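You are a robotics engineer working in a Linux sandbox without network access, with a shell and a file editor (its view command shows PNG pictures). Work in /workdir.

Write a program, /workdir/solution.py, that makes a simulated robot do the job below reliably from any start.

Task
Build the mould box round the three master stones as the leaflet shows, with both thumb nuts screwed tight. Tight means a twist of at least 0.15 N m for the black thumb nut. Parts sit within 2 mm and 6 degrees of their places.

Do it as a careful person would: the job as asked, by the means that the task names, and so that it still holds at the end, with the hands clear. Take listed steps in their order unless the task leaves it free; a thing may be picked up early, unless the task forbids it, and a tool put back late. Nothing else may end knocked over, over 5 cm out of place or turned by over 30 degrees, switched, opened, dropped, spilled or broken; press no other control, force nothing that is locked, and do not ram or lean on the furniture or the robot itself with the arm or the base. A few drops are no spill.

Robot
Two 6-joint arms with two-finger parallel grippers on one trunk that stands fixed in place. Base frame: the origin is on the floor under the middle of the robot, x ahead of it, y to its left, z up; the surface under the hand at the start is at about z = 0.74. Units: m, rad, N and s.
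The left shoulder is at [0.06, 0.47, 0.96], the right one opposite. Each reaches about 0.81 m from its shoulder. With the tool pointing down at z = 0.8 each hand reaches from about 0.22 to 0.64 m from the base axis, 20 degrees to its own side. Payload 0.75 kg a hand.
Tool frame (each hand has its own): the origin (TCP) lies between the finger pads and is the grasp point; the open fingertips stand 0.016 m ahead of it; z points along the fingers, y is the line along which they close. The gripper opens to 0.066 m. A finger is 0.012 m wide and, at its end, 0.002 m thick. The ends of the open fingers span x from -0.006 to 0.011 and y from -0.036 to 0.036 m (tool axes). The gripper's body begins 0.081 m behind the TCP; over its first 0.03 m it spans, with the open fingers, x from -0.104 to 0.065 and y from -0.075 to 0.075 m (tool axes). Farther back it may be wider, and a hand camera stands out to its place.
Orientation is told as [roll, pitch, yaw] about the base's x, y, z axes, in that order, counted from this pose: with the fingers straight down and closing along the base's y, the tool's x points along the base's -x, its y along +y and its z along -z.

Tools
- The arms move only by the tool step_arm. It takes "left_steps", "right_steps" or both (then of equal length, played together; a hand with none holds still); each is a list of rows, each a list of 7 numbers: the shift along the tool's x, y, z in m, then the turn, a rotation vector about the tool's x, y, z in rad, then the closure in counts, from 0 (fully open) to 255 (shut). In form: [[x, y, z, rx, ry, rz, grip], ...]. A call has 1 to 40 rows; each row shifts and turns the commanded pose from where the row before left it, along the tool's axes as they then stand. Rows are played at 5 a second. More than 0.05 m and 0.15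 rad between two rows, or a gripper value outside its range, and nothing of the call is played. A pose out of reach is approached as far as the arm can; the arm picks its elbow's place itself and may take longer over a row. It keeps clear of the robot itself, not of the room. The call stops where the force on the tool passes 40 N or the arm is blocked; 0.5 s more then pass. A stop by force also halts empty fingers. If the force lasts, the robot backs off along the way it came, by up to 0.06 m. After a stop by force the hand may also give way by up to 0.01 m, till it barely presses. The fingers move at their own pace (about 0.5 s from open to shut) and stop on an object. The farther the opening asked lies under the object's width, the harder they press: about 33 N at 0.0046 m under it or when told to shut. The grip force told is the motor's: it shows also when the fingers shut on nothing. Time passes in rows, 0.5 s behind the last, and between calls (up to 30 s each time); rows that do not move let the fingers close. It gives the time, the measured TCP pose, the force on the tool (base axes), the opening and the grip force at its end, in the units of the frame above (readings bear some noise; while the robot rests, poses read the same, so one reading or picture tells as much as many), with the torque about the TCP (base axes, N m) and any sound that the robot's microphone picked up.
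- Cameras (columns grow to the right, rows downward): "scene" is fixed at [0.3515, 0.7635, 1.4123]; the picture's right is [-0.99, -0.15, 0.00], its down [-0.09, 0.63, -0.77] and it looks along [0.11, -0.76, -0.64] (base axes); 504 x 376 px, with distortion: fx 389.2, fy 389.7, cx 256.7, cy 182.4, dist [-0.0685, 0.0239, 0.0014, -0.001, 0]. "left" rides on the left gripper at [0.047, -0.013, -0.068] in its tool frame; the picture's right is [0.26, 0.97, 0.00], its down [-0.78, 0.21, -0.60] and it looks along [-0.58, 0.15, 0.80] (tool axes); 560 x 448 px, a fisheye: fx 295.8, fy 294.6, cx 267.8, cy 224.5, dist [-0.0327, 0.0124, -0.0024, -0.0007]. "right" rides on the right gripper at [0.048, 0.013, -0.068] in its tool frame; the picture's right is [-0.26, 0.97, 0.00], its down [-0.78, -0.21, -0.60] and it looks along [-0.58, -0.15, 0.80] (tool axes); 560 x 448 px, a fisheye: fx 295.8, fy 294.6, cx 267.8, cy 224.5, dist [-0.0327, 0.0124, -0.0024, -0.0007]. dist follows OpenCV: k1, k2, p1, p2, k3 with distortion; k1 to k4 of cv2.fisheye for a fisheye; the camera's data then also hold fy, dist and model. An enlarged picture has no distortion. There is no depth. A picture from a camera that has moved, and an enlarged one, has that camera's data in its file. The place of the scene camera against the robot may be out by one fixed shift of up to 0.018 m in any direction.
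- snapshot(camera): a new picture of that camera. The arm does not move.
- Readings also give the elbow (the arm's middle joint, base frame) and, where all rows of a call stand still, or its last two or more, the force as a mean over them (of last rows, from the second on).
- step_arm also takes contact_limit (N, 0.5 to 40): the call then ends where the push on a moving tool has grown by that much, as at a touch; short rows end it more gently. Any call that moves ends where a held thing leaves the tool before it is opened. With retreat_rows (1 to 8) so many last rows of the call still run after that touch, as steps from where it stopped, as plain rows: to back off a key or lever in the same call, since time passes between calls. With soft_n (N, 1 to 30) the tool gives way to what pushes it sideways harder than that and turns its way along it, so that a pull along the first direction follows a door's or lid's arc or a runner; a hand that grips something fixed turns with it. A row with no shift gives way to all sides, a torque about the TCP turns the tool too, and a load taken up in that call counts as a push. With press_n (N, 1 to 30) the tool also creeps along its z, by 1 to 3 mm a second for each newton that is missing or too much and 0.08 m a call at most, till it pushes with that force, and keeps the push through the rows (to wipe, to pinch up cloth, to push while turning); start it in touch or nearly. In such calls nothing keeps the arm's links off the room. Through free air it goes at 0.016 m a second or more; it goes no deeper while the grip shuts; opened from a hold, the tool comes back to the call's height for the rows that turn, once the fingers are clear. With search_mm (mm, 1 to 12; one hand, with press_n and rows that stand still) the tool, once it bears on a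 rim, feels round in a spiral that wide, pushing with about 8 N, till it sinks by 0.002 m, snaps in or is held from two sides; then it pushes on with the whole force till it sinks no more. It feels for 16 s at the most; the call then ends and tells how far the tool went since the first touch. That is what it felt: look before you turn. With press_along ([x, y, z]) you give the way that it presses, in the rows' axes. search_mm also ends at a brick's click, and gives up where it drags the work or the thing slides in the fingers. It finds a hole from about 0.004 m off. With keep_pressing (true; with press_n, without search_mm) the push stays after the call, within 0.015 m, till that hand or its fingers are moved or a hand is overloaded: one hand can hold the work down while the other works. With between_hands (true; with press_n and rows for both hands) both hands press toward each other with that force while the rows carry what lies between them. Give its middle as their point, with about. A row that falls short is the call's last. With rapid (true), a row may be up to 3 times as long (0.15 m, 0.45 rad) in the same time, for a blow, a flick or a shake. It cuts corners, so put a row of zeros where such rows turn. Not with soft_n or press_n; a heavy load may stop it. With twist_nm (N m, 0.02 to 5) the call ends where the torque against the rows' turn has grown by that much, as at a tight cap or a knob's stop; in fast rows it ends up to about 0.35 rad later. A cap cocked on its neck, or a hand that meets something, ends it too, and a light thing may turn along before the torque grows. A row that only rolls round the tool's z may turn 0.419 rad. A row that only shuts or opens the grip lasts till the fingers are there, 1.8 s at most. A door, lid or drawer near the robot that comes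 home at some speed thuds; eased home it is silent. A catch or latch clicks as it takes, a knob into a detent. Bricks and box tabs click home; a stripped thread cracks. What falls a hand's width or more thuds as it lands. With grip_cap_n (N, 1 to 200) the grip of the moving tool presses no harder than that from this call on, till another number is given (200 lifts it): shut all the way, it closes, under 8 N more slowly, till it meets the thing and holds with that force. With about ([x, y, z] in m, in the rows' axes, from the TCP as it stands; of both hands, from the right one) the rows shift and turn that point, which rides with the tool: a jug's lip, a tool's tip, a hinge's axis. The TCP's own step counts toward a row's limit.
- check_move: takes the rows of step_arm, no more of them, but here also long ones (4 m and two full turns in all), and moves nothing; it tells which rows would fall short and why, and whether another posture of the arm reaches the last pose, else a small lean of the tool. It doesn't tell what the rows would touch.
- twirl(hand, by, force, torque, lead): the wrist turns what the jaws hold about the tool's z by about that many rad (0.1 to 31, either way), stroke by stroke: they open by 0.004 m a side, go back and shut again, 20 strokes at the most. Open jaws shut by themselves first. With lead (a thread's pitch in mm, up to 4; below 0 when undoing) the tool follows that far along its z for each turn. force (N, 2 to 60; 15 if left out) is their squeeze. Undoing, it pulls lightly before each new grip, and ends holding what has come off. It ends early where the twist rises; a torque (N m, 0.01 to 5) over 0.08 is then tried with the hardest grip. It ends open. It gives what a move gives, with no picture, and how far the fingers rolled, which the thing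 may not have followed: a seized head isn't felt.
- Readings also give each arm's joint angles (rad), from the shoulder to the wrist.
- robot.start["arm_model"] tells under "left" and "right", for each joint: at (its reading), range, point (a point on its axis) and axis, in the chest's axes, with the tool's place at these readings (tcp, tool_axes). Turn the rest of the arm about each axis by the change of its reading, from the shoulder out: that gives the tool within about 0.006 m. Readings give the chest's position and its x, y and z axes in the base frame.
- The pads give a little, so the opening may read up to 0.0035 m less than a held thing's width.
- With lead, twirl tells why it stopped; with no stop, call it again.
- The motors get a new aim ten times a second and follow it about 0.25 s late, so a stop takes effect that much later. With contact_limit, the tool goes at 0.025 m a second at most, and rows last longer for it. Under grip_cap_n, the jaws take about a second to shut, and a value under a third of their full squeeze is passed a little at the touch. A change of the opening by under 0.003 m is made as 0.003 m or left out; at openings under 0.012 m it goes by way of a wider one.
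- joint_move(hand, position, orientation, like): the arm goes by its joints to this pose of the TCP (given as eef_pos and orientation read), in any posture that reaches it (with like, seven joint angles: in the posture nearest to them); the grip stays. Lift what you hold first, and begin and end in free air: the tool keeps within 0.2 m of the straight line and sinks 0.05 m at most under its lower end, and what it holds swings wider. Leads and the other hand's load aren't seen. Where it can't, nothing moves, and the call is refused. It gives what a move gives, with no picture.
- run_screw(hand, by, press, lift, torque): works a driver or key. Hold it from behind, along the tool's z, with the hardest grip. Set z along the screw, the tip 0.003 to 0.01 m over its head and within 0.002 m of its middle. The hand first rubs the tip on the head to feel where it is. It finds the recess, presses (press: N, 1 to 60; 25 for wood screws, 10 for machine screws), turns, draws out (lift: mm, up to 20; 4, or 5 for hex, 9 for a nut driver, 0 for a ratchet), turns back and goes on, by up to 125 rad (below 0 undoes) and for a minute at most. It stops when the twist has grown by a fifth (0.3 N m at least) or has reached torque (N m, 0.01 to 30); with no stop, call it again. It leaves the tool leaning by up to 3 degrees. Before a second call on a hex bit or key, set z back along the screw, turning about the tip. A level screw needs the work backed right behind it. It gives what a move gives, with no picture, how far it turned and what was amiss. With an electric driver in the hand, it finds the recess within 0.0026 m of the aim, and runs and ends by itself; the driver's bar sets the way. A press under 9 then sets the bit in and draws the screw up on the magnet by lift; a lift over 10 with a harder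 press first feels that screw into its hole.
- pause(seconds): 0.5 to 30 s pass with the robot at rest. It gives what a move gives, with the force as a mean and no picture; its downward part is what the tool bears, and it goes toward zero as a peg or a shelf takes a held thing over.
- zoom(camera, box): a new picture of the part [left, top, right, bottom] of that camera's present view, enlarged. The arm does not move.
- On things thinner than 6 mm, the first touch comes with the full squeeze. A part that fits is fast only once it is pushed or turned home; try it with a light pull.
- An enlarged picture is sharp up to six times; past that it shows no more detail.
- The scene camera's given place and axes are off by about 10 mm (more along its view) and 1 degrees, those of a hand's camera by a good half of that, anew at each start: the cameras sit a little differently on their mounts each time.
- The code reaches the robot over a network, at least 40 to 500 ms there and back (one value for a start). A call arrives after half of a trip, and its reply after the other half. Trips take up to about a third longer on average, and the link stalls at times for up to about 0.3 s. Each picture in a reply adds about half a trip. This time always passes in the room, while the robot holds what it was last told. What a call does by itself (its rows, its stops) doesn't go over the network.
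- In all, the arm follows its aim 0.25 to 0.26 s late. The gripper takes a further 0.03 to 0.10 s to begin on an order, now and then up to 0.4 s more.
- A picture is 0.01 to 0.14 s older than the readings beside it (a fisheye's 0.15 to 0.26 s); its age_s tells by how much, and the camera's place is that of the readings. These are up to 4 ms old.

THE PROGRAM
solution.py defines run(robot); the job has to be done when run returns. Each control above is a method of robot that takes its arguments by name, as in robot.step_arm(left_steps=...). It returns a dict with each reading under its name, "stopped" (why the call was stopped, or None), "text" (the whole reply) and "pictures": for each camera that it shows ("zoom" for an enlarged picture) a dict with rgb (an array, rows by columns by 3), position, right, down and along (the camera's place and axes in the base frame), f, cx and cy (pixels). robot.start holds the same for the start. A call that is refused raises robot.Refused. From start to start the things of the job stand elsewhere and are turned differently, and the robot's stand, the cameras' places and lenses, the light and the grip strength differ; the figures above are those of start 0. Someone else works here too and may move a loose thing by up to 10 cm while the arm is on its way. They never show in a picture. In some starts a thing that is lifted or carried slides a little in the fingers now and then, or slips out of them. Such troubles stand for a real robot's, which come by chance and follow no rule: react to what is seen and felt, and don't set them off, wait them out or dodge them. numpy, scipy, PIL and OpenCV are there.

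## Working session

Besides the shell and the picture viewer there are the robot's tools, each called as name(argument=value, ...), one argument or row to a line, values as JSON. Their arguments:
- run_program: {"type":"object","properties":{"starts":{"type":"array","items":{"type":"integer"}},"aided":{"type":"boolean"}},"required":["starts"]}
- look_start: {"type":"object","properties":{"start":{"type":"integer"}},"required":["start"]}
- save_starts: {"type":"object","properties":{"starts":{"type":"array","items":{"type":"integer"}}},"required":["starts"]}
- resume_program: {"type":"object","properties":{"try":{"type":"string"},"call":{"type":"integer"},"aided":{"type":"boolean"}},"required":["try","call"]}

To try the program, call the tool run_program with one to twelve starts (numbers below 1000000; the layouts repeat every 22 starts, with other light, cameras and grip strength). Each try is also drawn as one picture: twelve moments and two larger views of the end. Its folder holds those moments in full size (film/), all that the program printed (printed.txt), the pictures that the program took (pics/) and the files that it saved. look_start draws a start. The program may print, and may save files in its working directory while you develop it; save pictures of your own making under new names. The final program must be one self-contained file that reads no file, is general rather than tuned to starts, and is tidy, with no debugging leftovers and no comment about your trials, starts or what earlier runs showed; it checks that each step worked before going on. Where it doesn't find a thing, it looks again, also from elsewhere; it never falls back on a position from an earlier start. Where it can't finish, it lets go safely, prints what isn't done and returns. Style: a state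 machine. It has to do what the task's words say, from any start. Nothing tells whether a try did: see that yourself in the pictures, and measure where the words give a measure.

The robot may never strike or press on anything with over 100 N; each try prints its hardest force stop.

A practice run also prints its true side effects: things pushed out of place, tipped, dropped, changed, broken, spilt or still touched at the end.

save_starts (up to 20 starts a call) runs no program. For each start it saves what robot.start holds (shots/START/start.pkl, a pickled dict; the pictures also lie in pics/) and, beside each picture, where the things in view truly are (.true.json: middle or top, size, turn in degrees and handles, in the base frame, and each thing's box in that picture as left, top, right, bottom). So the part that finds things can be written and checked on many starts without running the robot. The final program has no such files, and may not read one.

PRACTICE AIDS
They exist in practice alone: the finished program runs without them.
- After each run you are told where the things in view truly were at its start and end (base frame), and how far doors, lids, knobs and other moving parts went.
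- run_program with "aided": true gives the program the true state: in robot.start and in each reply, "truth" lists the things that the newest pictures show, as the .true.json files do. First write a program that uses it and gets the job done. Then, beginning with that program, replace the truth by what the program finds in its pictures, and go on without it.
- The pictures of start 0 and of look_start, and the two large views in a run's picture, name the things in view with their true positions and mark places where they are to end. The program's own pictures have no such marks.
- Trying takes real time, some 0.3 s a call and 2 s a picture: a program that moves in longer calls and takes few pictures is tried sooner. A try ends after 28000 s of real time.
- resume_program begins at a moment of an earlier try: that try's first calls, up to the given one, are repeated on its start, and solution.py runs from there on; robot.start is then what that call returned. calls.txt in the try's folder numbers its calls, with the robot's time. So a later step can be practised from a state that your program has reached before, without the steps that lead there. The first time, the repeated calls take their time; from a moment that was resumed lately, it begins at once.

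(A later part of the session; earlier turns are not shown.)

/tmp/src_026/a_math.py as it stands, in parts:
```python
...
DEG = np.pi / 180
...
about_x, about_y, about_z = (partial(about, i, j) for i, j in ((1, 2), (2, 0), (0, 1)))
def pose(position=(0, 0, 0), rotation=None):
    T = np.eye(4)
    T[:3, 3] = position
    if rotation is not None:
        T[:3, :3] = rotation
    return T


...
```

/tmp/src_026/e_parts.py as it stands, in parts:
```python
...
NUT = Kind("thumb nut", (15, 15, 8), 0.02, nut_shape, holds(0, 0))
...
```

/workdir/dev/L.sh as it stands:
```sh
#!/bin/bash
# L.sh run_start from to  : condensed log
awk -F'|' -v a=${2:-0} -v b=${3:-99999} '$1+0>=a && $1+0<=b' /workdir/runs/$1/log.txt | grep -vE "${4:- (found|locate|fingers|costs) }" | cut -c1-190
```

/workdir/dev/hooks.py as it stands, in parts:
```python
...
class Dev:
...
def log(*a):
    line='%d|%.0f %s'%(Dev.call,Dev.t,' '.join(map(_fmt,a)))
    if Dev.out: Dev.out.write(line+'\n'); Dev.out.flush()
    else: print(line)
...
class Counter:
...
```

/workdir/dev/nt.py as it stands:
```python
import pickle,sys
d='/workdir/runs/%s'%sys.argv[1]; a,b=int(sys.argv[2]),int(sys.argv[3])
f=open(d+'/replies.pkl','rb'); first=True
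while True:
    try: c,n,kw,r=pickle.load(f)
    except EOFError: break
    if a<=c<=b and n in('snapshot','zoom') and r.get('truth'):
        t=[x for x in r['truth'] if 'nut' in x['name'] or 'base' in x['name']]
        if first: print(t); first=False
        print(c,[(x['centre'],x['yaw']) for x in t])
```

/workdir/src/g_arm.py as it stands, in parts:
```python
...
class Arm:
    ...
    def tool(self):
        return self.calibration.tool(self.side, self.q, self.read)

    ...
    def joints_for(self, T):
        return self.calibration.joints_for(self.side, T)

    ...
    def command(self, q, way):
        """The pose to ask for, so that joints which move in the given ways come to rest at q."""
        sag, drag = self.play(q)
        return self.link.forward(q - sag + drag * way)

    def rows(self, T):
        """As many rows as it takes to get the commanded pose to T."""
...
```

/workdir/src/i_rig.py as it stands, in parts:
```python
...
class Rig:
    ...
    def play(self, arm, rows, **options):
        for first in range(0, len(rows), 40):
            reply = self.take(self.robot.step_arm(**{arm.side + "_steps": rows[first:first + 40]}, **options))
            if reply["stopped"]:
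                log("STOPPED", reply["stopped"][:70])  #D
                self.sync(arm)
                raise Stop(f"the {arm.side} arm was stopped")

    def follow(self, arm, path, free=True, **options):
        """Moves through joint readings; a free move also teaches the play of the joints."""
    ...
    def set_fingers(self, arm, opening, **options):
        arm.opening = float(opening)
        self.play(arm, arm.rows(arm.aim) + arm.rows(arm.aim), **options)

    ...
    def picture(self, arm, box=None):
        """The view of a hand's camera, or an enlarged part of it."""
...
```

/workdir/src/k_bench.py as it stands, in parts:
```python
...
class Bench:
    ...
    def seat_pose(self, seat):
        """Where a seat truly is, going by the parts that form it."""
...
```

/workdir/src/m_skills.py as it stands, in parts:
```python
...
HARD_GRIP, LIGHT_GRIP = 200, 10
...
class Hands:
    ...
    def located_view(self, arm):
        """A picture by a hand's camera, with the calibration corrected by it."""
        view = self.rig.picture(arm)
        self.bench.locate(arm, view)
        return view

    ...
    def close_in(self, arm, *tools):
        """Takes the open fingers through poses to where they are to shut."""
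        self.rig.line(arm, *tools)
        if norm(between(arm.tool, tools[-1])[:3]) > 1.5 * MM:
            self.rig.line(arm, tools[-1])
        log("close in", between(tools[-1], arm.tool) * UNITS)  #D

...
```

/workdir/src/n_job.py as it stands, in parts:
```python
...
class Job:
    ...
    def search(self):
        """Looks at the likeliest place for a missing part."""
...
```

```bash
cd /workdir; python dev/nt.py 027_start7 815 853 | tail -n +2; echo; python dev/nt.py 027_start10 990 1024 | tail -n +2; echo;  python dev/nt.py 027_start11 670 707 | tail -n +2; echo; python dev/nt.py 027_start11 780 817 | tail -n +2; echo; python dev/nt.py 027_start12 700 992 | tail -n +2
```

```text
819 [([0.468, -0.125, 0.818], 84.0), ([0.475, 0.144, 0.817], 48.0), ([0.472, 0.009, 0.785], -92.0)]
826 [([0.468, -0.126, 0.817], -96.0), ([0.475, 0.143, 0.817], 48.0), ([0.472, 0.009, 0.785], -92.0)]
834 [([0.469, -0.125, 0.817], 154.0), ([0.475, 0.144, 0.817], 48.0), ([0.472, 0.01, 0.785], -91.0)]
842 [([0.47, -0.124, 0.817], 148.0), ([0.475, 0.144, 0.817], 48.0), ([0.472, 0.01, 0.785], -91.0)]
850 [([0.47, -0.124, 0.817], 142.0), ([0.476, 0.145, 0.817], 48.0), ([0.473, 0.011, 0.785], -91.0)]
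851 [([0.47, -0.124, 0.817], 142.0), ([0.476, 0.145, 0.817], 48.0), ([0.473, 0.011, 0.785], -91.0)]

993 [([0.464, 0.038, 0.823], -86.0), ([0.46, -0.231, 0.818], 135.0), ([0.462, -0.097, 0.785], -91.0)]
1000 [([0.464, 0.038, 0.823], -86.0), ([0.459, -0.231, 0.817], -45.0), ([0.461, -0.097, 0.785], -91.0)]
1007 [([0.464, 0.038, 0.823], -86.0), ([0.459, -0.231, 0.817], -77.0), ([0.461, -0.097, 0.785], -91.0)]
1014 [([0.464, 0.038, 0.823], -86.0), ([0.458, -0.231, 0.817], -77.0), ([0.461, -0.097, 0.785], -91.0)]
1022 [([0.464, 0.038, 0.823], -86.0), ([0.458, -0.231, 0.817], -78.0), ([0.461, -0.097, 0.785], -91.0)]
1023 [([0.464, 0.038, 0.823], -86.0), ([0.458, -0.231, 0.817], -78.0), ([0.461, -0.097, 0.785], -91.0)]

675 [([0.469, -0.13, 0.823], -85.0), ([0.472, 0.139, 0.817], 97.0), ([0.47, 0.005, 0.785], -91.0)]
682 [([0.469, -0.129, 0.823], -85.0), ([0.471, 0.14, 0.817], -83.0), ([0.47, 0.005, 0.785], -90.0)]
690 [([0.469, -0.129, 0.823], -85.0), ([0.472, 0.14, 0.817], -103.0), ([0.47, 0.005, 0.785], -91.0)]
697 [([0.469, -0.13, 0.823], -85.0), ([0.472, 0.139, 0.817], -110.0), ([0.471, 0.005, 0.785], -91.0)]
705 [([0.469, -0.13, 0.823], -85.0), ([0.473, 0.139, 0.817], -116.0), ([0.471, 0.005, 0.785], -91.0)]
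706 [([0.469, -0.13, 0.823], -85.0), ([0.473, 0.139, 0.817], -116.0), ([0.471, 0.005, 0.785], -91.0)]

784 [([0.467, -0.129, 0.818], -95.0), ([0.472, 0.14, 0.817], -116.0), ([0.47, 0.005, 0.785], -91.0)]
791 [([0.465, -0.129, 0.818], 85.0), ([0.472, 0.14, 0.817], -117.0), ([0.469, 0.005, 0.785], -91.0)]
798 [([0.465, -0.129, 0.817], -86.0), ([0.472, 0.14, 0.817], -117.0), ([0.469, 0.005, 0.785], -92.0)]
806 [([0.467, -0.128, 0.817], -85.0), ([0.473, 0.141, 0.817], -116.0), ([0.47, 0.007, 0.785], -91.0)]
815 [([0.468, -0.127, 0.817], -85.0), ([0.473, 0.142, 0.817], -116.0), ([0.47, 0.007, 0.785], -91.0)]
816 [([0.468, -0.127, 0.817], -85.0), ([0.473, 0.142, 0.817], -116.0), ([0.47, 0.007, 0.785], -91.0)]

703 [([0.458, 0.036, 0.818], 146.0), ([0.46, -0.233, 0.823], 52.0), ([0.459, -0.099, 0.785], -89.0)]
710 [([0.457, 0.036, 0.817], 10.0), ([0.46, -0.233, 0.823], 53.0), ([0.459, -0.099, 0.785], -89.0)]
717 [([0.457, 0.037, 0.817], -113.0), ([0.46, -0.232, 0.823], 53.0), ([0.459, -0.097, 0.785], -89.0)]
724 [([0.457, 0.038, 0.817], -118.0), ([0.46, -0.231, 0.823], 53.0), ([0.459, -0.097, 0.785], -89.0)]
732 [([0.457, 0.037, 0.817], -122.0), ([0.46, -0.232, 0.823], 52.0), ([0.459, -0.097, 0.785], -89.0)]
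739 [([0.457, 0.039, 0.817], -123.0), ([0.46, -0.23, 0.823], 53.0), ([0.459, -0.096, 0.785], -89.0)]
746 [([0.457, 0.039, 0.817], -123.0), ([0.46, -0.23, 0.823], 53.0), ([0.458, -0.095, 0.785], -89.0)]
753 [([0.457, 0.039, 0.817], -123.0), ([0.46, -0.23, 0.823], 53.0), ([0.459, -0.096, 0.785], -89.0)]
761 [([0.456, 0.039, 0.817], -124.0), ([0.46, -0.23, 0.823], 53.0), ([0.458, -0.095, 0.785], -89.0)]
769 [([0.456, 0.039, 0.817], -124.0), ([0.46, -0.23, 0.823], 53.0), ([0.458, -0.096, 0.785], -89.0)]
777 [([0.456, 0.039, 0.817], -124.0), ([0.46, -0.23, 0.823], 53.0), ([0.458, -0.096, 0.785], -89.0)]
785 [([0.456, 0.039, 0.817], -124.0), ([0.46, -0.23, 0.823], 53.0), ([0.458, -0.095, 0.785], -89.0)]
792 [([0.455, 0.039, 0.817], -125.0), ([0.46, -0.23, 0.823], 53.0), ([0.458, -0.095, 0.785], -89.0)]
800 [([0.456, 0.038, 0.817], -125.0), ([0.46, -0.231, 0.823], 53.0), ([0.458, -0.096, 0.785], -89.0)]
801 [([0.456, 0.038, 0.817], -125.0), ([0.46, -0.231, 0.823], 53.0), ([0.458, -0.096, 0.785], -89.0)]
804 [([0.456, 0.038, 0.817], -125.0), ([0.46, -0.231, 0.823], 53.0), ([0.458, -0.096, 0.785], -89.0)]
810 [([0.456, 0.037, 0.817], -126.0), ([0.46, -0.232, 0.823], 53.0), ([0.458, -0.097, 0.785], -89.0)]
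812 [([0.456, 0.037, 0.817], -126.0), ([0.46, -0.232, 0.823], 53.0), ([0.458, -0.097, 0.785], -89.0)]
819 [([0.457, 0.037, 0.817], -126.0), ([0.46, -0.232, 0.823], 53.0), ([0.458, -0.098, 0.785], -89.0)]
821 [([0.457, 0.037, 0.817], -126.0), ([0.46, -0.232, 0.823], 53.0), ([0.458, -0.098, 0.785], -89.0)]
828 [([0.457, 0.037, 0.817], -127.0), ([0.46, -0.232, 0.823], 52.0), ([0.459, -0.098, 0.785], -89.0)]
836 [([0.457, 0.037, 0.817], -127.0), ([0.46, -0.232, 0.823], 52.0), ([0.458, -0.098, 0.785], -89.0)]
844 [([0.458, 0.036, 0.817], -128.0), ([0.46, -0.233, 0.823], 52.0), ([0.459, -0.098, 0.785], -90.0)]
854 [([0.457, 0.037, 0.817], -128.0), ([0.46, -0.232, 0.823], 53.0), ([0.458, -0.098, 0.785], -89.0)]
862 [([0.456, 0.037, 0.817], -129.0), ([0.46, -0.232, 0.823], 53.0), ([0.458, -0.098, 0.785], -89.0)]
870 [([0.457, 0.036, 0.817], -129.0), ([0.46, -0.233, 0.823], 53.0), ([0.458, -0.098, 0.785], -89.0)]
880 [([0.458, 0.035, 0.817], -130.0), ([0.46, -0.234, 0.823], 52.0), ([0.459, -0.099, 0.785], -90.0)]
888 [([0.457, 0.036, 0.817], -131.0), ([0.46, -0.233, 0.823], 52.0), ([0.458, -0.098, 0.785], -90.0)]
897 [([0.458, 0.037, 0.817], -131.0), ([0.459, -0.232, 0.823], 52.0), ([0.458, -0.098, 0.785], -90.0)]
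906 [([0.459, 0.036, 0.817], -132.0), ([0.459, -0.233, 0.823], 52.0), ([0.459, -0.099, 0.785], -90.0)]
916 [([0.459, 0.036, 0.817], -133.0), ([0.459, -0.233, 0.823], 52.0), ([0.459, -0.099, 0.785], -90.0)]
925 [([0.46, 0.036, 0.817], -133.0), ([0.459, -0.233, 0.823], 52.0), ([0.459, -0.099, 0.785], -90.0)]
933 [([0.46, 0.035, 0.817], -134.0), ([0.459, -0.234, 0.823], 52.0), ([0.46, -0.1, 0.785], -90.0)]
943 [([0.461, 0.034, 0.817], -135.0), ([0.459, -0.235, 0.823], 52.0), ([0.46, -0.101, 0.785], -90.0)]
953 [([0.462, 0.032, 0.817], -135.0), ([0.459, -0.237, 0.823], 51.0), ([0.461, -0.103, 0.785], -90.0)]
961 [([0.463, 0.031, 0.817], -136.0), ([0.46, -0.238, 0.823], 51.0), ([0.461, -0.103, 0.785], -91.0)]
971 [([0.471, 0.019, 0.817], -138.0), ([0.46, -0.25, 0.823], 49.0), ([0.466, -0.116, 0.785], -92.0)]
974 [([0.471, 0.019, 0.817], -138.0), ([0.46, -0.25, 0.823], 49.0), ([0.466, -0.116, 0.785], -92.0)]
982 [([0.472, 0.018, 0.817], -138.0), ([0.46, -0.25, 0.823], 49.0), ([0.466, -0.116, 0.785], -93.0)]
990 [([0.472, 0.018, 0.817], -138.0), ([0.46, -0.251, 0.823], 49.0), ([0.466, -0.116, 0.785], -93.0)]
991 [([0.472, 0.018, 0.817], -138.0), ([0.46, -0.251, 0.823], 49.0), ([0.466, -0.116, 0.785], -93.0)]
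```

```bash
cd /workdir; ls runs/027_start11/ck | tail -16 | tr '\n' ' '; cat dev/build.py; cat > /tmp/exp1.py <<'EOF'

def nut_state():
    base=[x for x in Dev.truth if 'base' in x['name']][0]
    return [(x['centre'][2], x['yaw']-base['yaw']) for x in Dev.truth if 'nut' in x['name']], base['centre'][:2], base['yaw']

def experiment(job,state):
    rig,bench,hands,stroke=job.rig,job.bench,job.hands,job.stroke
    arm,nut=stroke.arm,stroke.nut
    def regrip(cap):
        hands.located_view(arm)
        place=bench.seat_pose(nut.seat)
        hands.close_in(arm, place @ stroke.tools[0])
        rig.set_fingers(arm,0,grip_cap_n=cap)
        return place
    place=regrip(HARD_GRIP)
    tools=place@stroke.tools
    rig.follow(arm, arm.joints_for(tools[1:19]), free=False)
    rig.set_fingers(arm,NUT.opening)
    rig.follow(arm, arm.joints_for(tools[17::-1]))
    place=regrip(HARD_GRIP)
    start,axis=arm.tool,place[:3,3]
    def to(angle):
        q = arm.joints_for(pose(axis, about_z(-angle * DEG)) @ pose(-axis) @ start)
        rig.play(arm, arm.rows(arm.command(q, np.clip((q - arm.q) / 0.002, -1, 1))))
        tw=-arm.torque @ arm.tool[:3, 2]
        rig.picture(arm)
        print('%d tw %.2f w %.1f'%(angle,tw,arm.width*1e3),nut_state())
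        return tw
    hi=0
    for angle in range(5,130,4):
        hi+=to(angle)>0.25
        if hi>9: break
    for back in range(3,40,3):
        to(angle-back)
    rig.set_fingers(arm,NUT.opening)
EOF
python dev/build.py --resume 027_start11 790 /tmp/exp1.py
```

```text
0762_try_nut.pkl 0766_spin_nut.pkl 0769_try_nut.pkl 0773_spin_nut.pkl 0776_try_nut.pkl 0780_spin_nut.pkl 0783_try_nut.pkl 0787_spin_nut.pkl 0790_try_nut.pkl 0794_spin_nut.pkl 0797_try_nut.pkl 0805_try_nut.pkl 0812_check_nut.pkl 0816_choose.pkl 0816_choose_nut.pkl 0816_withdraw.pkl import sys,glob,re
# usage: build.py [--final] [--resume RUN CALL] [extra files]  -> solution.py
a=sys.argv[1:]
parts=sorted(glob.glob('/workdir/src/[a-z]_*.py'))
txt=''.join(open(f).read().rstrip('\n')+'\n\n' for f in parts)
if '--final' in a:
    txt=''.join(l for l in txt.splitlines(True) if not l.rstrip().endswith('#D'))
    txt=re.sub(r'\n{4,}','\n\n\n',txt)
else:
    res=None
    if a[:1]==['--resume']:
        res=sorted(glob.glob('/workdir/runs/%s*/ck/%04d_*%s*'%(a[1],int(a[2].split('_')[0]),a[2].partition('_')[2])))[0]; a=a[3:]; print(res)
    txt+='RESUME=%r\n'%res+open('/workdir/dev/hooks.py').read()
    for f in a: txt+='\n'+open(f).read()
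open('/workdir/solution.py','w').write(txt.rstrip('\n')+'\n')
compile(txt,'solution.py','exec')
/workdir/runs/027_start11/ck/0790_try_nut.pkl
```

resume_program(
  try="027_start11",
  call=790,
  aided=true,
)

```text
start 11: the program ran to its end; ended at 1483 s after 77 calls; force stops 0; side effects: none; picture: runs/028_start11/film.png
truly, at the start (base frame, m): oval master stone middle [0.32, -0.214, 0.758], turned -113.0 degrees; orange sprue cone middle [0.359, 0.289, 0.768], turned 133.0 degrees; round master stone middle [0.371, -0.363, 0.758], turned -71.0 degrees; orange sprue cone middle [0.47, 0.395, 0.768], turned -34.0 degrees; small master stone middle [0.457, -0.395, 0.757], turned 35.0 degrees; orange sprue cone middle [0.578, 0.073, 0.768], turned 56.0 degrees; long white wall middle [0.443, 0.214, 0.774], turned 0.0 degrees; long white wall middle [0.443, 0.259, 0.774], turned 0.0 degrees; teal cross wall middle [0.503, -0.196, 0.771], turned 0.0 degrees; teal cross wall middle [0.503, -0.243, 0.771], turned 0.0 degrees; teal cross wall middle [0.503, -0.29, 0.771], turned 0.0 degrees; teal cross wall middle [0.503, -0.337, 0.771], turned 0.0 degrees; black thumb nut middle [0.522, 0.374, 0.757], turned -106.0 degrees; black thumb nut middle [0.535, 0.294, 0.757], turned -93.0 degrees; mould box base middle [0.463, 0.009, 0.785], turned -90.0 degrees; casting work board middle [0.443, 0.009, 0.754], turned -90.0 degrees
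truly, at the end (base frame, m): oval master stone middle [0.471, 0.087, 0.768], turned 88.0 degrees; orange sprue cone middle [0.468, 0.005, 0.782], turned -177.0 degrees; round master stone middle [0.468, 0.004, 0.768], turned -104.0 degrees; orange sprue cone middle [0.471, 0.087, 0.782], turned -45.0 degrees; small master stone middle [0.465, -0.078, 0.768], turned 88.0 degrees; orange sprue cone middle [0.465, -0.078, 0.782], turned 43.0 degrees; long white wall middle [0.412, 0.006, 0.784], turned -92.0 degrees; long white wall middle [0.524, 0.002, 0.784], turned 88.0 degrees; teal cross wall middle [0.469, 0.045, 0.786], turned -2.0 degrees; teal cross wall middle [0.466, -0.037, 0.786], turned -2.0 degrees; teal cross wall middle [0.472, 0.127, 0.786], turned -2.0 degrees; teal cross wall middle [0.464, -0.119, 0.786], turned -2.0 degrees; black thumb nut middle [0.464, -0.13, 0.817], turned -49.0 degrees; black thumb nut middle [0.472, 0.139, 0.817], turned -117.0 degrees; mould box base middle [0.468, 0.004, 0.785], turned -92.0 degrees; casting work board middle [0.443, 0.009, 0.754], turned -90.0 degrees
 48.0), (0.817, -25.0)], [0.469, 0.005], -92.0)
9 tw 0.04 w 28.3 ([(0.817, 43.0), (0.817, -26.0)], [0.469, 0.005], -91.0)
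13 tw 0.05 w 28.3 ([(0.817, 39.0), (0.817, -26.0)], [0.469, 0.005], -91.0)
17 tw 0.04 w 28.3 ([(0.817, 36.0), (0.817, -25.0)], [0.469, 0.005], -92.0)
21 tw 0.09 w 28.3 ([(0.817, 32.0), (0.817, -25.0)], [0.469, 0.005], -92.0)
25 tw 0.05 w 28.3 ([(0.817, 28.0), (0.817, -25.0)], [0.469, 0.005], -92.0)
29 tw -0.00 w 28.3 ([(0.817, 24.0), (0.817, -25.0)], [0.469, 0.005], -92.0)
33 tw 0.02 w 28.3 ([(0.817, 20.0), (0.817, -25.0)], [0.469, 0.005], -92.0)
37 tw 0.07 w 28.3 ([(0.817, 16.0), (0.817, -25.0)], [0.469, 0.005], -92.0)
41 tw 0.19 w 28.3 ([(0.817, 13.0), (0.817, -25.0)], [0.469, 0.005], -92.0)
45 tw 0.27 w 28.3 ([(0.817, 10.0), (0.817, -25.0)], [0.469, 0.005], -92.0)
49 tw 0.37 w 28.3 ([(0.817, 6.0), (0.817, -25.0)], [0.468, 0.005], -92.0)
53 tw 0.52 w 28.3 ([(0.817, 6.0), (0.817, -25.0)], [0.468, 0.005], -92.0)
57 tw 0.75 w 28.3 ([(0.817, 6.0), (0.817, -25.0)], [0.468, 0.005], -92.0)
61 tw 0.57 w 28.6 ([(0.817, 6.0), (0.817, -25.0)], [0.468, 0.005], -92.0)
65 tw 0.55 w 28.8 ([(0.817, 6.0), (0.817, -25.0)], [0.468, 0.005], -92.0)
69 tw 0.37 w 28.8 ([(0.817, 6.0), (0.817, -25.0)], [0.468, 0.005], -92.0)
73 tw 0.35 w 28.6 ([(0.817, 6.0), (0.817, -25.0)], [0.468, 0.005], -92.0)
77 tw 0.26 w 28.3 ([(0.817, 6.0), (0.817, -25.0)], [0.468, 0.005], -92.0)
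81 tw 0.42 w 28.3 ([(0.817, 5.0), (0.817, -25.0)], [0.467, 0.004], -92.0)
78 tw -0.21 w 28.1 ([(0.817, 7.0), (0.817, -25.0)], [0.468, 0.004], -92.0)
75 tw -0.21 w 28.1 ([(0.817, 9.0), (0.817, -25.0)], [0.468, 0.004], -92.0)
72 tw -0.29 w 28.1 ([(0.817, 12.0), (0.817, -25.0)], [0.468, 0.004], -92.0)
69 tw -0.09 w 28.1 ([(0.817, 16.0), (0.817, -25.0)], [0.468, 0.004], -92.0)
66 tw -0.11 w 28.1 ([(0.817, 19.0), (0.817, -25.0)], [0.468, 0.004], -92.0)
63 tw -0.10 w 28.1 ([(0.817, 22.0), (0.817, -25.0)], [0.468, 0.004], -92.0)
60 tw -0.09 w 28.1 ([(0.817, 25.0), (0.817, -25.0)], [0.468, 0.004], -92.0)
57 tw -0.08 w 28.1 ([(0.817, 28.0), (0.817, -25.0)], [0.468, 0.004], -92.0)
54 tw -0.13 w 28.1 ([(0.817, 30.0), (0.817, -25.0)], [0.468, 0.004], -92.0)
51 tw -0.11 w 28.1 ([(0.817, 34.0), (0.817, -25.0)], [0.468, 0.004], -92.0)
48 tw -0.11 w 28.1 ([(0.817, 37.0), (0.817, -25.0)], [0.468, 0.004], -92.0)
45 tw -0.07 w 28.1 ([(0.817, 40.0), (0.817, -25.0)], [0.468, 0.004], -92.0)
42 tw -0.05 w 28.1 ([(0.817, 43.0), (0.817, -25.0)], [0.468, 0.004], -92.0)
calls 867 t 1483.2 real 2009 seated 14 setbacks 0
```

```bash
cd /workdir; cat > dev/drift.py <<'EOF'
import sys,re,glob,pickle
for d in sorted(glob.glob('/workdir/runs/%s_*'%sys.argv[1]),key=lambda s:int(s.split('start')[1])):
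    out=[];last=None;b0=None;phase=None
    for l in open(d+'/log.txt'):
        m=re.search(r'base \[(\S+) (\S+)\] (\S+) est',l)
        if m:
            last=[float(v) for v in m.groups()]; b0=b0 or last
        p=None
        m=re.search(r' leg \w+ (\w+ \w+|cone)',l)
        if m: p='stone' if 'stone' in m.group(1) else m.group(1).split()[0]
        if ' stroke ' in l: p='screw%d'%len(out)
        if 'draw_base' in l: p='draw'
        if p and p!=phase:
            phase=p
            if last: out.append('%s(%d,%d,%d)'%(p[:5],last[0]-b0[0],last[1]-b0[1],(last[2]-b0[2]+90)%180-90))
    f=open(d+'/replies.pkl','rb'); ff=0
    while True:
        try: c,n,kw,r=pickle.load(f)
        except EOFError: break
        ff=max(ff,r.get('left_finger_force',0),r.get('right_finger_force',0))
    print(d.split('_')[1],'ff',ff,' '.join(out),'end(%d,%d,%d)'%(last[0]-b0[0],last[1]-b0[1],(last[2]-b0[2]+90)%180-90))
EOF
python dev/drift.py 027
```

```text
start1 ff 22.8 cone(-5,-2,2) long(-5,-2,2) cross(-5,-3,2) thumb(-5,-4,2) screw(-4,-5,2) screw(-1,-6,1) screw(0,-5,1) end(-6,-18,-1)
start5 ff 23.9 cone(-3,-2,0) long(-3,-1,0) cross(-3,-2,0) thumb(2,-3,0) screw(3,-3,0) screw(-5,-3,-3) screw(-6,-3,-3) thumb(9,-23,-9) end(9,-23,-9)
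start7 ff 24.8 cone(0,-2,0) long(0,-2,0) cross(0,-1,0) thumb(0,-1,0) screw(-1,-1,1) screw(7,-2,-2) end(10,2,-1)
start10 ff 27.8 cone(-1,-1,0) long(-1,0,0) cross(0,-5,0) thumb(0,-5,0) screw(1,-6,0) screw(-2,-6,-1) end(1,-12,-2)
start11 ff 33.7 cone(1,5,0) long(2,3,0) cross(3,2,0) thumb(4,-1,0) screw(4,-3,0) screw(8,-4,-1) end(7,-2,-1)
start12 ff 20.8 cone(-4,-2,0) long(-4,-2,0) cross(-4,-6,0) thumb(-4,-6,0) screw(-3,-7,0) screw(-5,-5,1) screw(-2,-12,-1) screw(3,-25,-3) end(5,-25,-2)
start13 ff 25.8 cone(-2,-1,0) long(-2,-1,0) cross(-2,-4,0) thumb(-2,-3,0) screw(-2,-3,0) screw(-6,1,-2) screw(-12,13,-4) end(-14,13,-3)
start14 ff 33.7 cone(-4,-2,0) long(-4,-2,0) cross(-4,-2,1) thumb(-4,0,0) screw(-4,0,1) screw(2,2,2) screw(5,-3,1) end(7,-10,1)
start16 ff 33.9 draw(-3,-2,0) cone(-3,-2,0) long(-19,-5,-4) cross(-19,-6,-4) thumb(-19,-6,-4) screw(-18,-7,-5) screw(-25,-9,-8) end(-39,-11,-3)
start17 ff 34.0 draw(-3,1,0) cone(-3,1,0) long(-26,4,-1) cross(-26,4,-1) thumb(-25,7,-2) screw(-24,6,-2) screw(-26,4,-3) screw(-26,4,-3) end(-24,2,-4)
start18 ff 33.9 draw(-5,0,0) cone(-5,0,0) long(-17,2,-1) cross(-17,2,-1) thumb(-17,2,-1) screw(-17,1,-1) screw(-19,1,-2) end(-35,4,3)
start19 ff 33.9 cone(-2,-1,0) long(0,-4,0) cross(1,-6,0) thumb(10,-13,-1) screw(10,-13,-1) screw(6,-14,-2) end(11,-19,-4)
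```

```bash
cd /workdir; cat > dev/rej.py <<'EOF'
import sys,re,glob,collections
tot=collections.Counter(); rej=collections.Counter(); runs=collections.defaultdict(list)
for d in sorted(sum((glob.glob('/workdir/runs/%s_*'%r) for r in sys.argv[1:]),[])):
    st=None; kind=''
    for l in open(d+'/log.txt'):
        m=re.search(r' == (\w+)',l)
        if m: st=m.group(1)
        m=re.search(r' leg \w+ (\w+)',l)
        if m: kind=m.group(1)
        if ' locate ' in l:
            k=st+('.'+kind if st in('insert','release') else '')
            tot[k]+=1
            if 'REJECTED' in l: rej[k]+=1; runs[k].append(d.split('/')[-1].replace('_start','.')+'@'+l.split('|')[0]+re.search(r'\((n\d+ s\S+)',l).group(1).replace(' ',''))
for k in tot: print(k,tot[k],rej[k],runs[k][:8])
EOF
python dev/rej.py 026 027
```

```text
find_base 24 0 []
survey 240 0 []
approach 8001 182 ['026.0@41n0s0.00', '026.0@175n0s0.00', '026.0@821n0s0.00', '026.1@133n0s0.00', '026.1@190n24s0.66', '026.1@307n44s0.22', '026.1@319n35s0.20', '026.1@328n45s0.22']
grasp 485 103 ['026.0@48n0s0.00', '026.0@182n0s0.00', '026.0@507n0s0.00', '026.0@743n0s0.00', '026.0@828n0s0.00', '026.1@140n0s0.00', '026.1@196n28s0.72', '026.1@1889n0s0.00']
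lay_down 43 2 ['026.7@5124n19s0.39', '027.13@149n11s0.64']
insert.small 50 0 []
release.small 24 0 []
insert.oval 66 0 []
release.oval 24 0 []
insert.round 51 0 []
release.round 24 0 []
insert.cone 246 0 []
release.cone 72 0 []
insert.long 214 0 []
release.long 54 0 []
insert.cross 978 11 ['026.3@2232n817s0.23', '026.3@2238n854s0.27', '026.3@2279n844s0.34', '026.3@2282n889s0.24', '026.7@5118n191s0.35', '027.17@470n460s0.30', '027.17@478n475s0.28', '027.17@487n484s0.28']
release.cross 110 0 []
insert.thumb 131 0 []
release.thumb 40 0 []
try_nut 782 1 ['027.5@960n538s0.22']
spin_nut 86 0 []
check_nut 44 1 ['027.5@966n528s0.03']
search 11886 369 ['026.1@403n37s0.71', '026.1@409n36s0.72', '026.1@427n34s0.72', '026.1@559n37s0.69', '026.1@589n30s0.74', '026.1@619n34s0.76', '026.1@625n32s0.77', '026.1@748n35s0.68']
check_base 21 0 []
draw_base 4 0 []
```

```bash
cd /workdir; dev/L.sh 027_start1 40 135 'locate|fingers|found' | cut -c1-200 | head -120
```

```text
40|80 == choose real 78
40|80 costs oval stone [[6.9]]
40|80 costs round stone [[3.8]]
40|80 costs small stone [[4.5]]
40|80 == approach real 81
40|80 leg right oval stone <332.6 -396.0 757.2 tilt11/-86 yaw67> to None <3.6 0.0 17.5 tilt180/0 yaw180> 6.86
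44|91 sight oval stone [0.3 0.2 0.2 0.3 0.1 0.0] 0.55
44|91    TRUE [-136.0 -406.0 -7.0] est-true [-0.7 -0.4 0.6] foot/top [-26.0 12.0] tilt 12 base [463.0 9.0] -90.00 est [466.1 11.9] 0.37
44|91 == grasp real 93
45|95 close in [-0.2 0.0 -0.1 0.0 0.1 0.1]
46|97 width 52.40
49|99 gauge [0.7 -0.1 0.4 0.5 0.1 -0.2] 0.70
49|99    TRUE [-133.0 -408.0 42.0] est-true [-1.3 -0.9 0.0] foot/top [22.0 61.0] tilt 12 base [463.0 9.0] -90.00 est [466.1 12.0] 0.37
49|99 == carry real 106
51|107 == lay_down real 115
53|107 gauge [0.0 0.0 -0.1 0.1 -0.1 0.1] 0.67
53|107    TRUE [-132.0 -78.0 16.0] est-true [-0.4 0.4 0.2] foot/top [7.0 25.0] tilt 1 base [463.0 9.0] -90.00 est [466.0 11.9] 0.36
56|114 == choose real 126
56|114 costs oval stone [[4.7]]
56|114 costs round stone [[3.8]]
56|114 costs small stone [[4.5]]
56|114 == approach real 127
56|114 leg left oval stone <332.8 -68.3 758.3 tilt0/-36 yaw-120> to oval stone <-5.2 0.0 17.0 tilt142/0 yaw180> 4.67
62|130 sight oval stone [0.3 0.0 0.3 -0.3 -0.1 -0.3] 0.61
62|130    TRUE [-132.0 -80.0 -6.0] est-true [-0.7 -1.1 -0.1] foot/top [-15.0 3.0] tilt 0 base [463.0 9.0] -90.00 est [465.7 12.6] 0.40
62|130 == grasp real 140
64|136 close in [0.0 1.4 -4.5 0.5 -0.1 0.3]
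65|137 width 52.40
68|140 gauge [1.3 0.6 -0.5 0.3 0.3 0.1] 0.53
68|140    TRUE [-134.0 -80.0 42.0] est-true [-0.3 -0.9 0.8] foot/top [33.0 52.0] tilt 0 base [463.0 9.0] -90.00 est [465.6 12.7] 0.40
68|140 == carry real 151
71|152 == insert real 165
73|152 gauge [0.1 -0.1 0.1 0.0 0.1 -0.1] 0.59
73|152    TRUE [0.0 81.0 30.0] est-true [1.2 0.4 0.1] foot/top [20.0 40.0] tilt 1 base [463.0 9.0] -90.00 est [464.9 12.5] 0.30
73|152 INSERT 0 [1.7 26.0 26.3] [1.2 -0.7 26.1 -0.3 -0.1 0.3]
74|156 settle [1.8 0.2 0.4]
75|157 settle [2.2 -2.3 -2.2]
76|159 settle [2.1 -0.9 -0.7]
77|160 settle [1.7 -1.3 -1.0]
78|162   dip [3.3 3.6 10.8]
79|165   heel [0.8 1.5 1.6]
80|167   home [0.7 1.6 2.1]
82|167 gauge [0.1 -0.0 -0.1 0.1 0.4 0.0] 0.55
82|167    TRUE [0.0 82.0 6.0] est-true [1.2 -0.5 0.6] foot/top [-3.0 16.0] tilt 1 base [463.0 9.0] -90.00 est [464.5 12.7] 0.38
82|167 INSERT 1 [1.5 2.4 2.8] [1.2 -0.7 2.6 -0.4 0.1 -0.0]
83|170 settle [0.9 -0.8 -0.7]
84|172 settle [0.4 1.1 1.5]
85|174   dip [2.7 3.2 10.2]
86|177   wag [2.8 0.2 7.1]
87|182   heel [0.6 1.7 1.9]
88|184   home [0.4 1.5 1.8]
90|184 gauge [0.3 -0.1 -0.4 -0.5 2.1 -0.8] 0.57
90|184    TRUE [1.0 81.0 6.0] est-true [-0.7 0.5 0.6] foot/top [-4.0 16.0] tilt 1 base [462.0 10.0] -90.00 est [464.4 13.1] 0.49
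90|184 INSERT 2 [1.5 1.0 4.3] [0.3 -0.7 2.6 -0.3 2.3 0.9]
91|187 settle [0.4 -0.4 -0.3]
92|189   dip [3.5 3.8 10.8]
93|192   wag [3.2 1.3 8.5]
94|196   heel [0.6 1.6 1.9]
95|198   home [0.6 1.5 1.7]
97|198 gauge [-0.2 -0.0 0.3 0.7 0.9 0.8] 0.52
97|198    TRUE [1.0 83.0 6.0] est-true [0.1 -0.5 0.2] foot/top [-4.0 16.0] tilt 2 base [462.0 10.0] -90.00 est [464.2 13.1] 0.74
97|198 INSERT 3 [1.7 1.7 2.7] [1.1 0.3 2.2 -0.1 0.6 -1.2]
98|202 settle [3.0 -2.0 -1.9]
99|203 settle [2.9 -1.4 -0.9]
100|205 settle [1.0 -0.3 0.1]
101|206 settle [0.3 0.4 0.5]
102|208   dip [2.6 3.0 9.8]
103|212   wag [4.8 1.8 9.1]
104|216   heel [1.3 1.7 2.3]
105|218   home [0.9 1.9 2.1]
107|218 gauge [0.2 -0.0 -0.2 -0.6 1.3 -0.4] 0.52
107|218    TRUE [1.0 81.0 7.0] est-true [-0.4 0.5 -0.1] foot/top [-3.0 16.0] tilt 0 base [462.0 10.0] -90.00 est [464.3 13.2] 0.77
107|218 INSERT 4 [1.3 2.0 3.8] [0.7 -0.7 2.9 0.0 1.2 0.8]
108|221 settle [3.0 1.0 1.5]
109|223 settle [0.6 -0.2 0.1]
110|225   dip [3.5 3.6 10.7]
111|228   wag [3.8 -0.2 6.5]
112|232   heel [1.7 1.7 2.0]
113|234   home [2.5 1.4 1.9]
115|234 gauge [-0.2 0.0 0.1 0.5 1.3 0.1] 0.54
115|234    TRUE [0.0 81.0 6.0] est-true [0.8 0.1 0.5] foot/top [-4.0 17.0] tilt 1 base [463.0 9.0] -90.00 est [464.6 12.4] 0.67
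115|234 INSERT 5 [1.6 1.7 3.4] [0.8 -1.1 2.5 -0.9 1.1 -0.3]
116|238 settle [0.6 0.4 0.6]
117|240   dip [2.6 1.3 7.9]
118|243   wag [2.9 -0.1 6.6]
119|247   heel [1.3 2.0 2.2]
120|249   home [0.9 1.9 2.2]
122|249 gauge [-0.3 0.1 0.4 0.6 1.9 0.1] 0.48
122|249    TRUE [1.0 82.0 7.0] est-true [0.1 0.2 -0.3] foot/top [-3.0 16.0] tilt 1 base [463.0 9.0] -90.00 est [465.0 11.7] 0.67
122|249 INSERT 6 [1.0 1.5 4.0] [1.1 0.1 2.7 -0.6 1.7 -0.3]
123|252 settle [0.5 -1.8 -1.5]
124|254 settle [0.5 -0.7 -0.6]
125|256   dip [3.1 2.9 9.9]
126|259   wag [2.9 1.6 8.5]
127|264   heel [0.9 2.1 2.2]
128|266   home [1.1 2.4 2.5]
130|266 gauge [0.1 -0.3 -0.4 0.6 1.5 -0.1] 0.51
130|266    TRUE [0.0 81.0 7.0] est-true [0.4 -0.2 0.4] foot/top [-3.0 17.0] tilt 1 base [463.0 9.0] -90.00 est [464.9 11.7] 0.83
130|266 INSERT 7 [1.9 2.3 4.5] [0.4 -1.4 3.4 -0.6 1.5 -0.6]
131|269 settle [2.0 0.3 0.6]
132|270 settle [2.1 -2.0 -1.6]
133|272 settle [1.4 0.6 0.9]
134|274 settle [0.2 0.8 0.8]
135|276   dip [2.8 3.1 10.1]
```

```bash
cd /workdir; dev/L.sh 027_start18 222 312 'locate|fingers|found' | cut -c1-150 | head -100
```

```text
222|383   feel 1.20 [1.1 13.9 13.9]
223|386   feel 2.20 [1.2 12.1 12.1]
225|386 gauge [0.9 0.1 -2.1 -0.6 3.1 0.8] 0.59
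225|386    TRUE [0.6 82.0 30.0] est-true [0.1 -0.4 1.5] foot/top [11.0 50.0] tilt 2 base [546.0 -140.0] -91.00 est [543.2 -142.4] -1.05
225|386 INSERT 4 [1.1 12.8 12.8] [-0.3 -0.4 12.8 2.5 2.2 -0.1]
226|388 settle [1.8 1.5 1.5]
227|390 settle [1.0 0.1 0.1]
228|391 settle [0.6 0.5 0.5]
229|392 settle [0.8 -0.5 -0.5]
230|394   feel 0 [0.5 14.3 14.3]
231|398   feel 1.20 [1.5 15.1 15.1]
232|401   feel 2.20 [1.4 9.2 9.2]
233|403   home [1.2 1.7 1.7]
235|403 gauge [1.1 0.1 -0.2 -0.2 1.2 0.3] 0.52
235|403    TRUE [0.6 81.0 20.0] est-true [1.7 -0.1 -0.5] foot/top [0.0 39.0] tilt 3 base [546.0 -139.0] -91.00 est [542.5 -142.5] -1.04
235|403 INSERT 5 [1.4 0.8 0.8] [1.3 -1.1 0.8 0.8 0.8 0.1]
235|403 == release real 571
239|407 sight cone [-0.2 -0.0 -0.1 0.2 -0.0 0.0] 0.74
239|407    TRUE [0.6 81.0 18.0] est-true [0.1 1.0 0.6] foot/top [-1.0 37.0] tilt 0 base [546.0 -139.0] -91.00 est [542.8 -142.2] -1.03
239|407 VERIFY cone of the oval stone [0.2 -0.1 -0.1] 0.15
239|407 == choose real 576
239|407 costs cone [[0.0 3.8 3.8] [4.3 4.4 4.4] [1000.0 1000.0 1000.0]]
239|407 == approach real 583
239|407 leg right cone <428.8 -23.6 759.6 tilt79/180 yaw-179> to cone of the round stone <-5.2 0.0 22.5 tilt142/0 yaw180> 4.36
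245|431 sight cone [-0.5 -0.3 1.7 0.2 -0.7 -0.1] 0.74
245|431    TRUE [-113.0 115.0 -7.0] est-true [-0.6 0.2 1.4] foot/top [-23.0 8.0] tilt 80 base [546.0 -139.0] -91.00 est [542.6 -142.3] -1.07
245|431 == grasp real 598
246|433 close in [-0.1 -0.5 -0.8 -0.3 0.0 -0.1]
247|435 width 17.40
250|437 gauge [0.6 -0.1 0.6 0.7 -0.2 -0.5] 0.67
250|437    TRUE [-111.0 114.1 44.0] est-true [-0.7 0.9 0.7] foot/top [28.0 59.0] tilt 80 base [546.0 -139.0] -91.00 est [542.7 -142.3] -1.06
250|437 == carry real 605
252|445 == insert real 614
254|445 gauge [-0.1 0.0 0.1 0.0 0.0 -0.0] 0.61
254|445    TRUE [-0.0 1.0 48.0] est-true [-0.6 0.3 1.2] foot/top [29.0 68.0] tilt 0 base [546.0 -139.0] -91.00 est [542.8 -142.8] -1.13
254|445 INSERT 0 [1.7 30.5 30.5] [-1.5 0.7 30.5 -0.2 0.2 0.2]
255|447 settle [1.7 1.2 1.2]
256|448 settle [1.6 1.3 1.3]
257|450 settle [1.5 1.4 1.4]
258|451 settle [1.3 1.4 1.4]
260|451 gauge [-0.1 -0.0 0.2 -0.1 -0.0 0.1] 0.63
260|451    TRUE [2.0 1.0 35.0] est-true [-0.5 0.5 0.9] foot/top [16.0 55.0] tilt 0 base [546.0 -139.0] -91.00 est [542.8 -142.7] -1.22
260|451 INSERT 1 [1.2 17.2 17.2] [0.6 1.0 17.2 0.3 0.0 -0.1]
261|453 settle [1.5 1.3 1.3]
262|454 settle [0.5 1.5 1.5]
263|456 settle [0.7 1.4 1.4]
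264|457 settle [0.8 1.5 1.5]
265|459   feel 0 [1.2 16.7 16.7]
266|462   feel 1.20 [2.3 16.6 16.6]
267|466   feel 2.20 [1.7 16.7 16.7]
269|466 gauge [0.0 0.1 -0.1 -0.8 2.5 0.6] 0.63
269|466    TRUE [2.0 1.0 35.0] est-true [-0.4 0.6 0.9] foot/top [16.0 55.0] tilt 1 base [546.0 -139.0] -91.00 est [542.8 -142.7] -1.32
269|466 INSERT 2 [0.5 17.2 17.2] [0.7 1.1 17.2 -1.8 1.3 0.1]
270|468 settle [0.1 1.5 1.5]
271|470   feel 0 [1.1 17.0 17.0]
272|473   feel 1.20 [2.4 17.1 17.1]
273|477   feel 2.20 [2.6 17.1 17.1]
275|477 gauge [0.1 0.1 -0.3 0.0 0.9 -0.0] 0.59
275|477    TRUE [3.0 1.1 35.0] est-true [-0.8 0.4 0.9] foot/top [16.0 54.0] tilt 1 base [546.0 -139.0] -91.00 est [543.0 -142.7] -1.27
275|477 INSERT 3 [1.5 17.2 17.2] [1.2 0.9 17.2 -0.4 -0.2 0.1]
276|478 settle [1.9 1.2 1.2]
277|480 settle [0.8 1.6 1.6]
278|481 settle [0.1 1.7 1.7]
279|483   feel 0 [0.5 17.1 17.1]
280|486   feel 1.20 [2.4 16.9 16.9]
281|490   feel 2.20 [2.6 16.9 16.9]
283|490 gauge [0.1 0.0 -0.1 0.1 0.4 -0.1] 0.61
283|490    TRUE [3.0 1.1 35.0] est-true [-0.6 0.4 0.7] foot/top [16.0 54.0] tilt 1 base [546.0 -139.0] -91.00 est [542.7 -142.7] -1.31
283|490 INSERT 4 [1.8 17.0 17.0] [1.5 0.9 17.0 -0.1 -0.4 -0.1]
284|492 settle [2.5 1.3 1.3]
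285|493 settle [1.5 1.2 1.2]
286|494 settle [1.2 1.3 1.3]
287|496 settle [1.1 1.3 1.3]
288|498   feel 0 [1.9 17.2 17.2]
289|501   feel 1.20 [1.9 17.2 17.2]
290|505   feel 2.20 [1.7 17.2 17.2]
292|505 gauge [0.6 0.1 -0.9 -0.4 3.4 0.4] 0.61
292|505    TRUE [1.0 0.0 35.0] est-true [-0.1 0.8 1.1] foot/top [16.0 55.0] tilt 3 base [546.0 -139.0] -91.00 est [542.9 -142.7] -1.16
292|505 INSERT 5 [0.8 17.4 17.4] [-0.1 0.3 17.4 -2.7 1.4 0.2]
293|506 settle [0.4 1.4 1.4]
294|508   feel 0 [1.8 16.7 16.7]
295|512   feel 1.20 [2.2 16.6 16.6]
296|515   feel 2.20 [2.5 16.5 16.5]
298|515 gauge [0.4 0.0 -0.7 0.0 3.9 0.1] 0.61
298|515    TRUE [2.0 1.0 35.0] est-true [-0.7 0.7 1.0] foot/top [15.0 55.0] tilt 2 base [546.0 -139.0] -91.00 est [543.1 -143.0] -1.06
298|515 INSERT 6 [0.0 17.3 17.3] [0.4 1.1 17.3 -3.3 1.0 -0.1]
299|517 settle [0.2 1.0 1.0]
300|519   feel 0 [1.7 16.7 16.7]
301|522   feel 1.20 [2.5 16.7 16.7]
302|526   feel 2.20 [3.0 16.5 16.5]
304|526 gauge [1.3 0.2 -1.9 0.3 4.2 -0.2] 0.55
304|526    TRUE [1.0 1.0 35.0] est-true [-0.3 0.3 1.0] foot/top [15.0 55.0] tilt 5 base [546.0 -139.0] -91.00 est [542.7 -142.9] -1.23
304|526 INSERT 7 [0.7 17.4 17.4] [-0.3 0.7 17.3 -3.6 0.9 0.1]
305|528 settle [0.3 1.0 1.0]
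306|529   feel 0 [1.9 16.4 16.4]
307|533   feel 1.20 [2.8 16.5 16.5]
308|536   feel 2.20 [3.0 16.2 16.2]
308|536 SETBACK the cone doesn't go in
308|536 == recover real 878
309|539 == carry real 881
```

```bash
cd /workdir; dev/L.sh 027_start19 120 225 'locate|fingers|found|settle' | cut -c1-150 | head -80
```

```text
123|257   dip [4.8 3.7 11.0]
124|260   heel [0.8 0.0 0.3]
125|262   home [0.3 0.5 0.6]
127|262 gauge [0.3 0.1 -0.3 0.0 -0.1 -0.0] 0.68
127|262    TRUE [0.0 1.0 5.0] est-true [0.2 -0.0 -0.3] foot/top [-4.0 15.0] tilt 1 base [511.0 8.0] -90.00 est [516.0 7.8] 0.06
127|262 INSERT 1 [1.0 0.7 0.8] [0.2 1.0 0.7 0.1 0.1 0.3]
127|262 == release real 329
131|268 sight round stone [0.5 1.0 -0.7 0.2 -0.4 0.0] 0.82
131|268    TRUE [0.0 1.0 4.0] est-true [0.5 -0.0 -0.7] foot/top [-5.0 13.0] tilt 0 base [511.0 8.0] -90.00 est [516.0 7.7] -0.00
131|268 VERIFY round stone [1.1 -0.9 -0.5] 0.45
131|268 == choose real 337
131|268 costs cone [[3.7 3.9 5.0] [4.1 4.0 4.7] [3.9 3.8 4.9]]
131|268 == approach real 338
131|268 leg left cone <567.1 422.3 748.0 tilt79/97 yaw97> to cone of the small stone <-6.6 0.0 21.7 tilt135/0 yaw180> 4.70
137|286 sight cone [-0.1 0.2 2.3 0.0 0.0 0.2] 0.71
137|286 == choose real 350
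137|286 costs cone [[3.7 3.9 5.0] [4.1 4.0 4.7] [3.9 3.8 4.9]]
137|286 == approach real 351
137|286 leg left cone <566.0 432.6 749.7 tilt79/97 yaw98> to cone of the small stone <-6.6 0.0 21.7 tilt135/0 yaw180> 4.70
141|291 sight cone [-0.2 0.3 2.0 -0.2 -0.5 -0.0] 0.72
141|291 == grasp real 356
142|295 close in [-0.2 -0.1 1.0 0.1 0.2 0.2]
143|297 width 17.50
146|300 gauge [-0.7 -0.2 -0.7 0.4 -0.0 -0.3] 0.75
146|300 == carry real 365
148|311 == insert real 374
150|311 gauge [0.0 -0.2 -1.6 -0.0 1.8 0.1] 0.70
150|311    TRUE [1.0 -83.0 49.0] est-true [-0.5 1.4 2.1] foot/top [30.0 68.0] tilt 1 base [511.0 8.0] -90.00 est [516.4 7.6] 0.04
150|311 INSERT 0 [1.6 32.4 32.4] [-0.8 0.3 32.4 1.2 1.7 -0.2]
156|320 gauge [-0.1 0.1 -0.0 0.0 -0.1 -0.0] 0.65
156|320    TRUE [3.0 -84.0 33.0] est-true [-0.8 0.7 1.6] foot/top [13.0 52.0] tilt 2 base [511.0 8.0] -90.00 est [516.3 7.6] -0.01
156|320 INSERT 1 [1.6 15.9 15.9] [0.8 -1.4 15.9 -0.1 0.0 -0.1]
158|325   feel 0 [1.6 14.6 14.6]
159|329   feel 1.20 [1.4 14.6 14.6]
160|333   feel 2.20 [1.7 14.5 14.5]
162|333 gauge [0.1 0.0 0.3 -0.2 -1.3 0.2] 0.66
162|333    TRUE [4.0 -86.0 32.0] est-true [-1.0 1.3 1.9] foot/top [13.0 52.0] tilt 2 base [511.0 8.0] -90.00 est [516.4 7.8] -0.02
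162|333 INSERT 2 [3.7 15.2 15.2] [1.6 -2.7 15.2 -1.1 -1.2 -0.1]
164|338   feel 0 [1.7 14.3 14.3]
165|343   feel 1.20 [1.3 14.1 14.1]
166|347   feel 2.20 [2.0 14.1 14.1]
168|347 gauge [0.1 -0.1 -0.6 -0.1 0.4 0.1] 0.68
168|347    TRUE [4.0 -86.0 32.0] est-true [-1.3 1.4 2.3] foot/top [13.0 52.0] tilt 1 base [511.0 8.0] -90.00 est [516.6 7.7] -0.02
168|347 INSERT 3 [3.0 15.6 15.6] [1.3 -2.6 15.6 -0.0 -0.2 -0.3]
173|357   feel 0 [0.9 14.6 14.6]
174|361   feel 1.20 [1.0 14.6 14.6]
175|365   feel 2.20 [1.0 14.6 14.6]
177|365 gauge [0.0 0.0 -0.0 0.0 0.0 -0.0] 0.68
177|365    TRUE [4.0 -85.0 32.0] est-true [-1.1 0.6 2.3] foot/top [13.0 52.0] tilt 1 base [511.0 8.0] -90.00 est [516.5 7.8] -0.03
177|365 INSERT 4 [3.0 15.6 15.6] [1.6 -2.4 15.6 -0.3 -0.0 -0.3]
180|372   feel 0 [1.4 14.8 14.8]
181|376   feel 1.20 [2.3 14.6 14.6]
182|380   feel 2.20 [2.4 14.3 14.3]
184|380 gauge [-0.0 0.0 0.1 -0.1 0.3 0.1] 0.68
184|380    TRUE [5.0 -86.0 32.0] est-true [-1.2 0.9 2.2] foot/top [13.0 52.0] tilt 1 base [511.0 8.0] -90.00 est [516.4 7.9] 0.01
184|380 INSERT 5 [4.2 15.5 15.5] [2.5 -3.2 15.5 -0.3 -0.2 -0.1]
188|390   feel 0 [1.0 14.4 14.4]
189|394   feel 1.20 [1.7 14.5 14.5]
190|398   feel 2.20 [2.1 14.4 14.4]
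192|398 gauge [0.0 0.0 -0.1 -0.0 0.2 0.0] 0.68
192|398    TRUE [3.0 -86.0 32.0] est-true [-0.7 0.9 2.2] foot/top [13.0 52.0] tilt 1 base [511.0 8.0] -90.00 est [516.4 7.8] -0.01
192|398 INSERT 6 [3.4 15.5 15.5] [0.9 -3.1 15.5 -0.3 -0.3 -0.2]
197|409   feel 0 [1.5 15.0 15.0]
198|413   feel 1.20 [1.7 14.7 14.7]
199|417   feel 2.20 [1.5 14.6 14.6]
201|417 gauge [-0.0 0.0 0.2 -0.1 -0.5 0.1] 0.66
201|417    TRUE [4.0 -85.0 32.0] est-true [-0.4 1.0 2.2] foot/top [13.0 52.0] tilt 1 base [511.0 8.0] -90.00 est [516.5 7.9] 0.00
201|417 INSERT 7 [3.3 15.5 15.5] [2.2 -2.1 15.5 -0.5 -0.6 -0.0]
206|428   feel 0 [1.2 14.5 14.5]
207|432   feel 1.20 [1.5 14.5 14.5]
208|436   feel 2.20 [1.3 14.5 14.5]
208|436 SETBACK the cone doesn't go in
208|436 == recover real 704
209|438 == carry real 709
211|443 == insert real 715
213|443 gauge [-0.2 0.2 1.8 0.1 0.1 -0.0] 0.65
213|443    TRUE [4.0 -86.0 49.0] est-true [0.2 0.7 1.1] foot/top [30.0 69.0] tilt 1 base [511.0 8.0] -90.00 est [516.2 7.6] 0.05
213|443 INSERT 0 [4.4 31.4 31.4] [2.8 -3.3 31.4 -0.2 0.1 -0.2]
218|451 gauge [-0.1 0.0 0.1 0.1 -0.1 -0.0] 0.66
218|451    TRUE [2.0 -84.0 34.0] est-true [0.2 0.1 0.8] foot/top [15.0 53.0] tilt 0 base [511.0 8.0] -90.00 est [516.2 7.5] 0.09
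```

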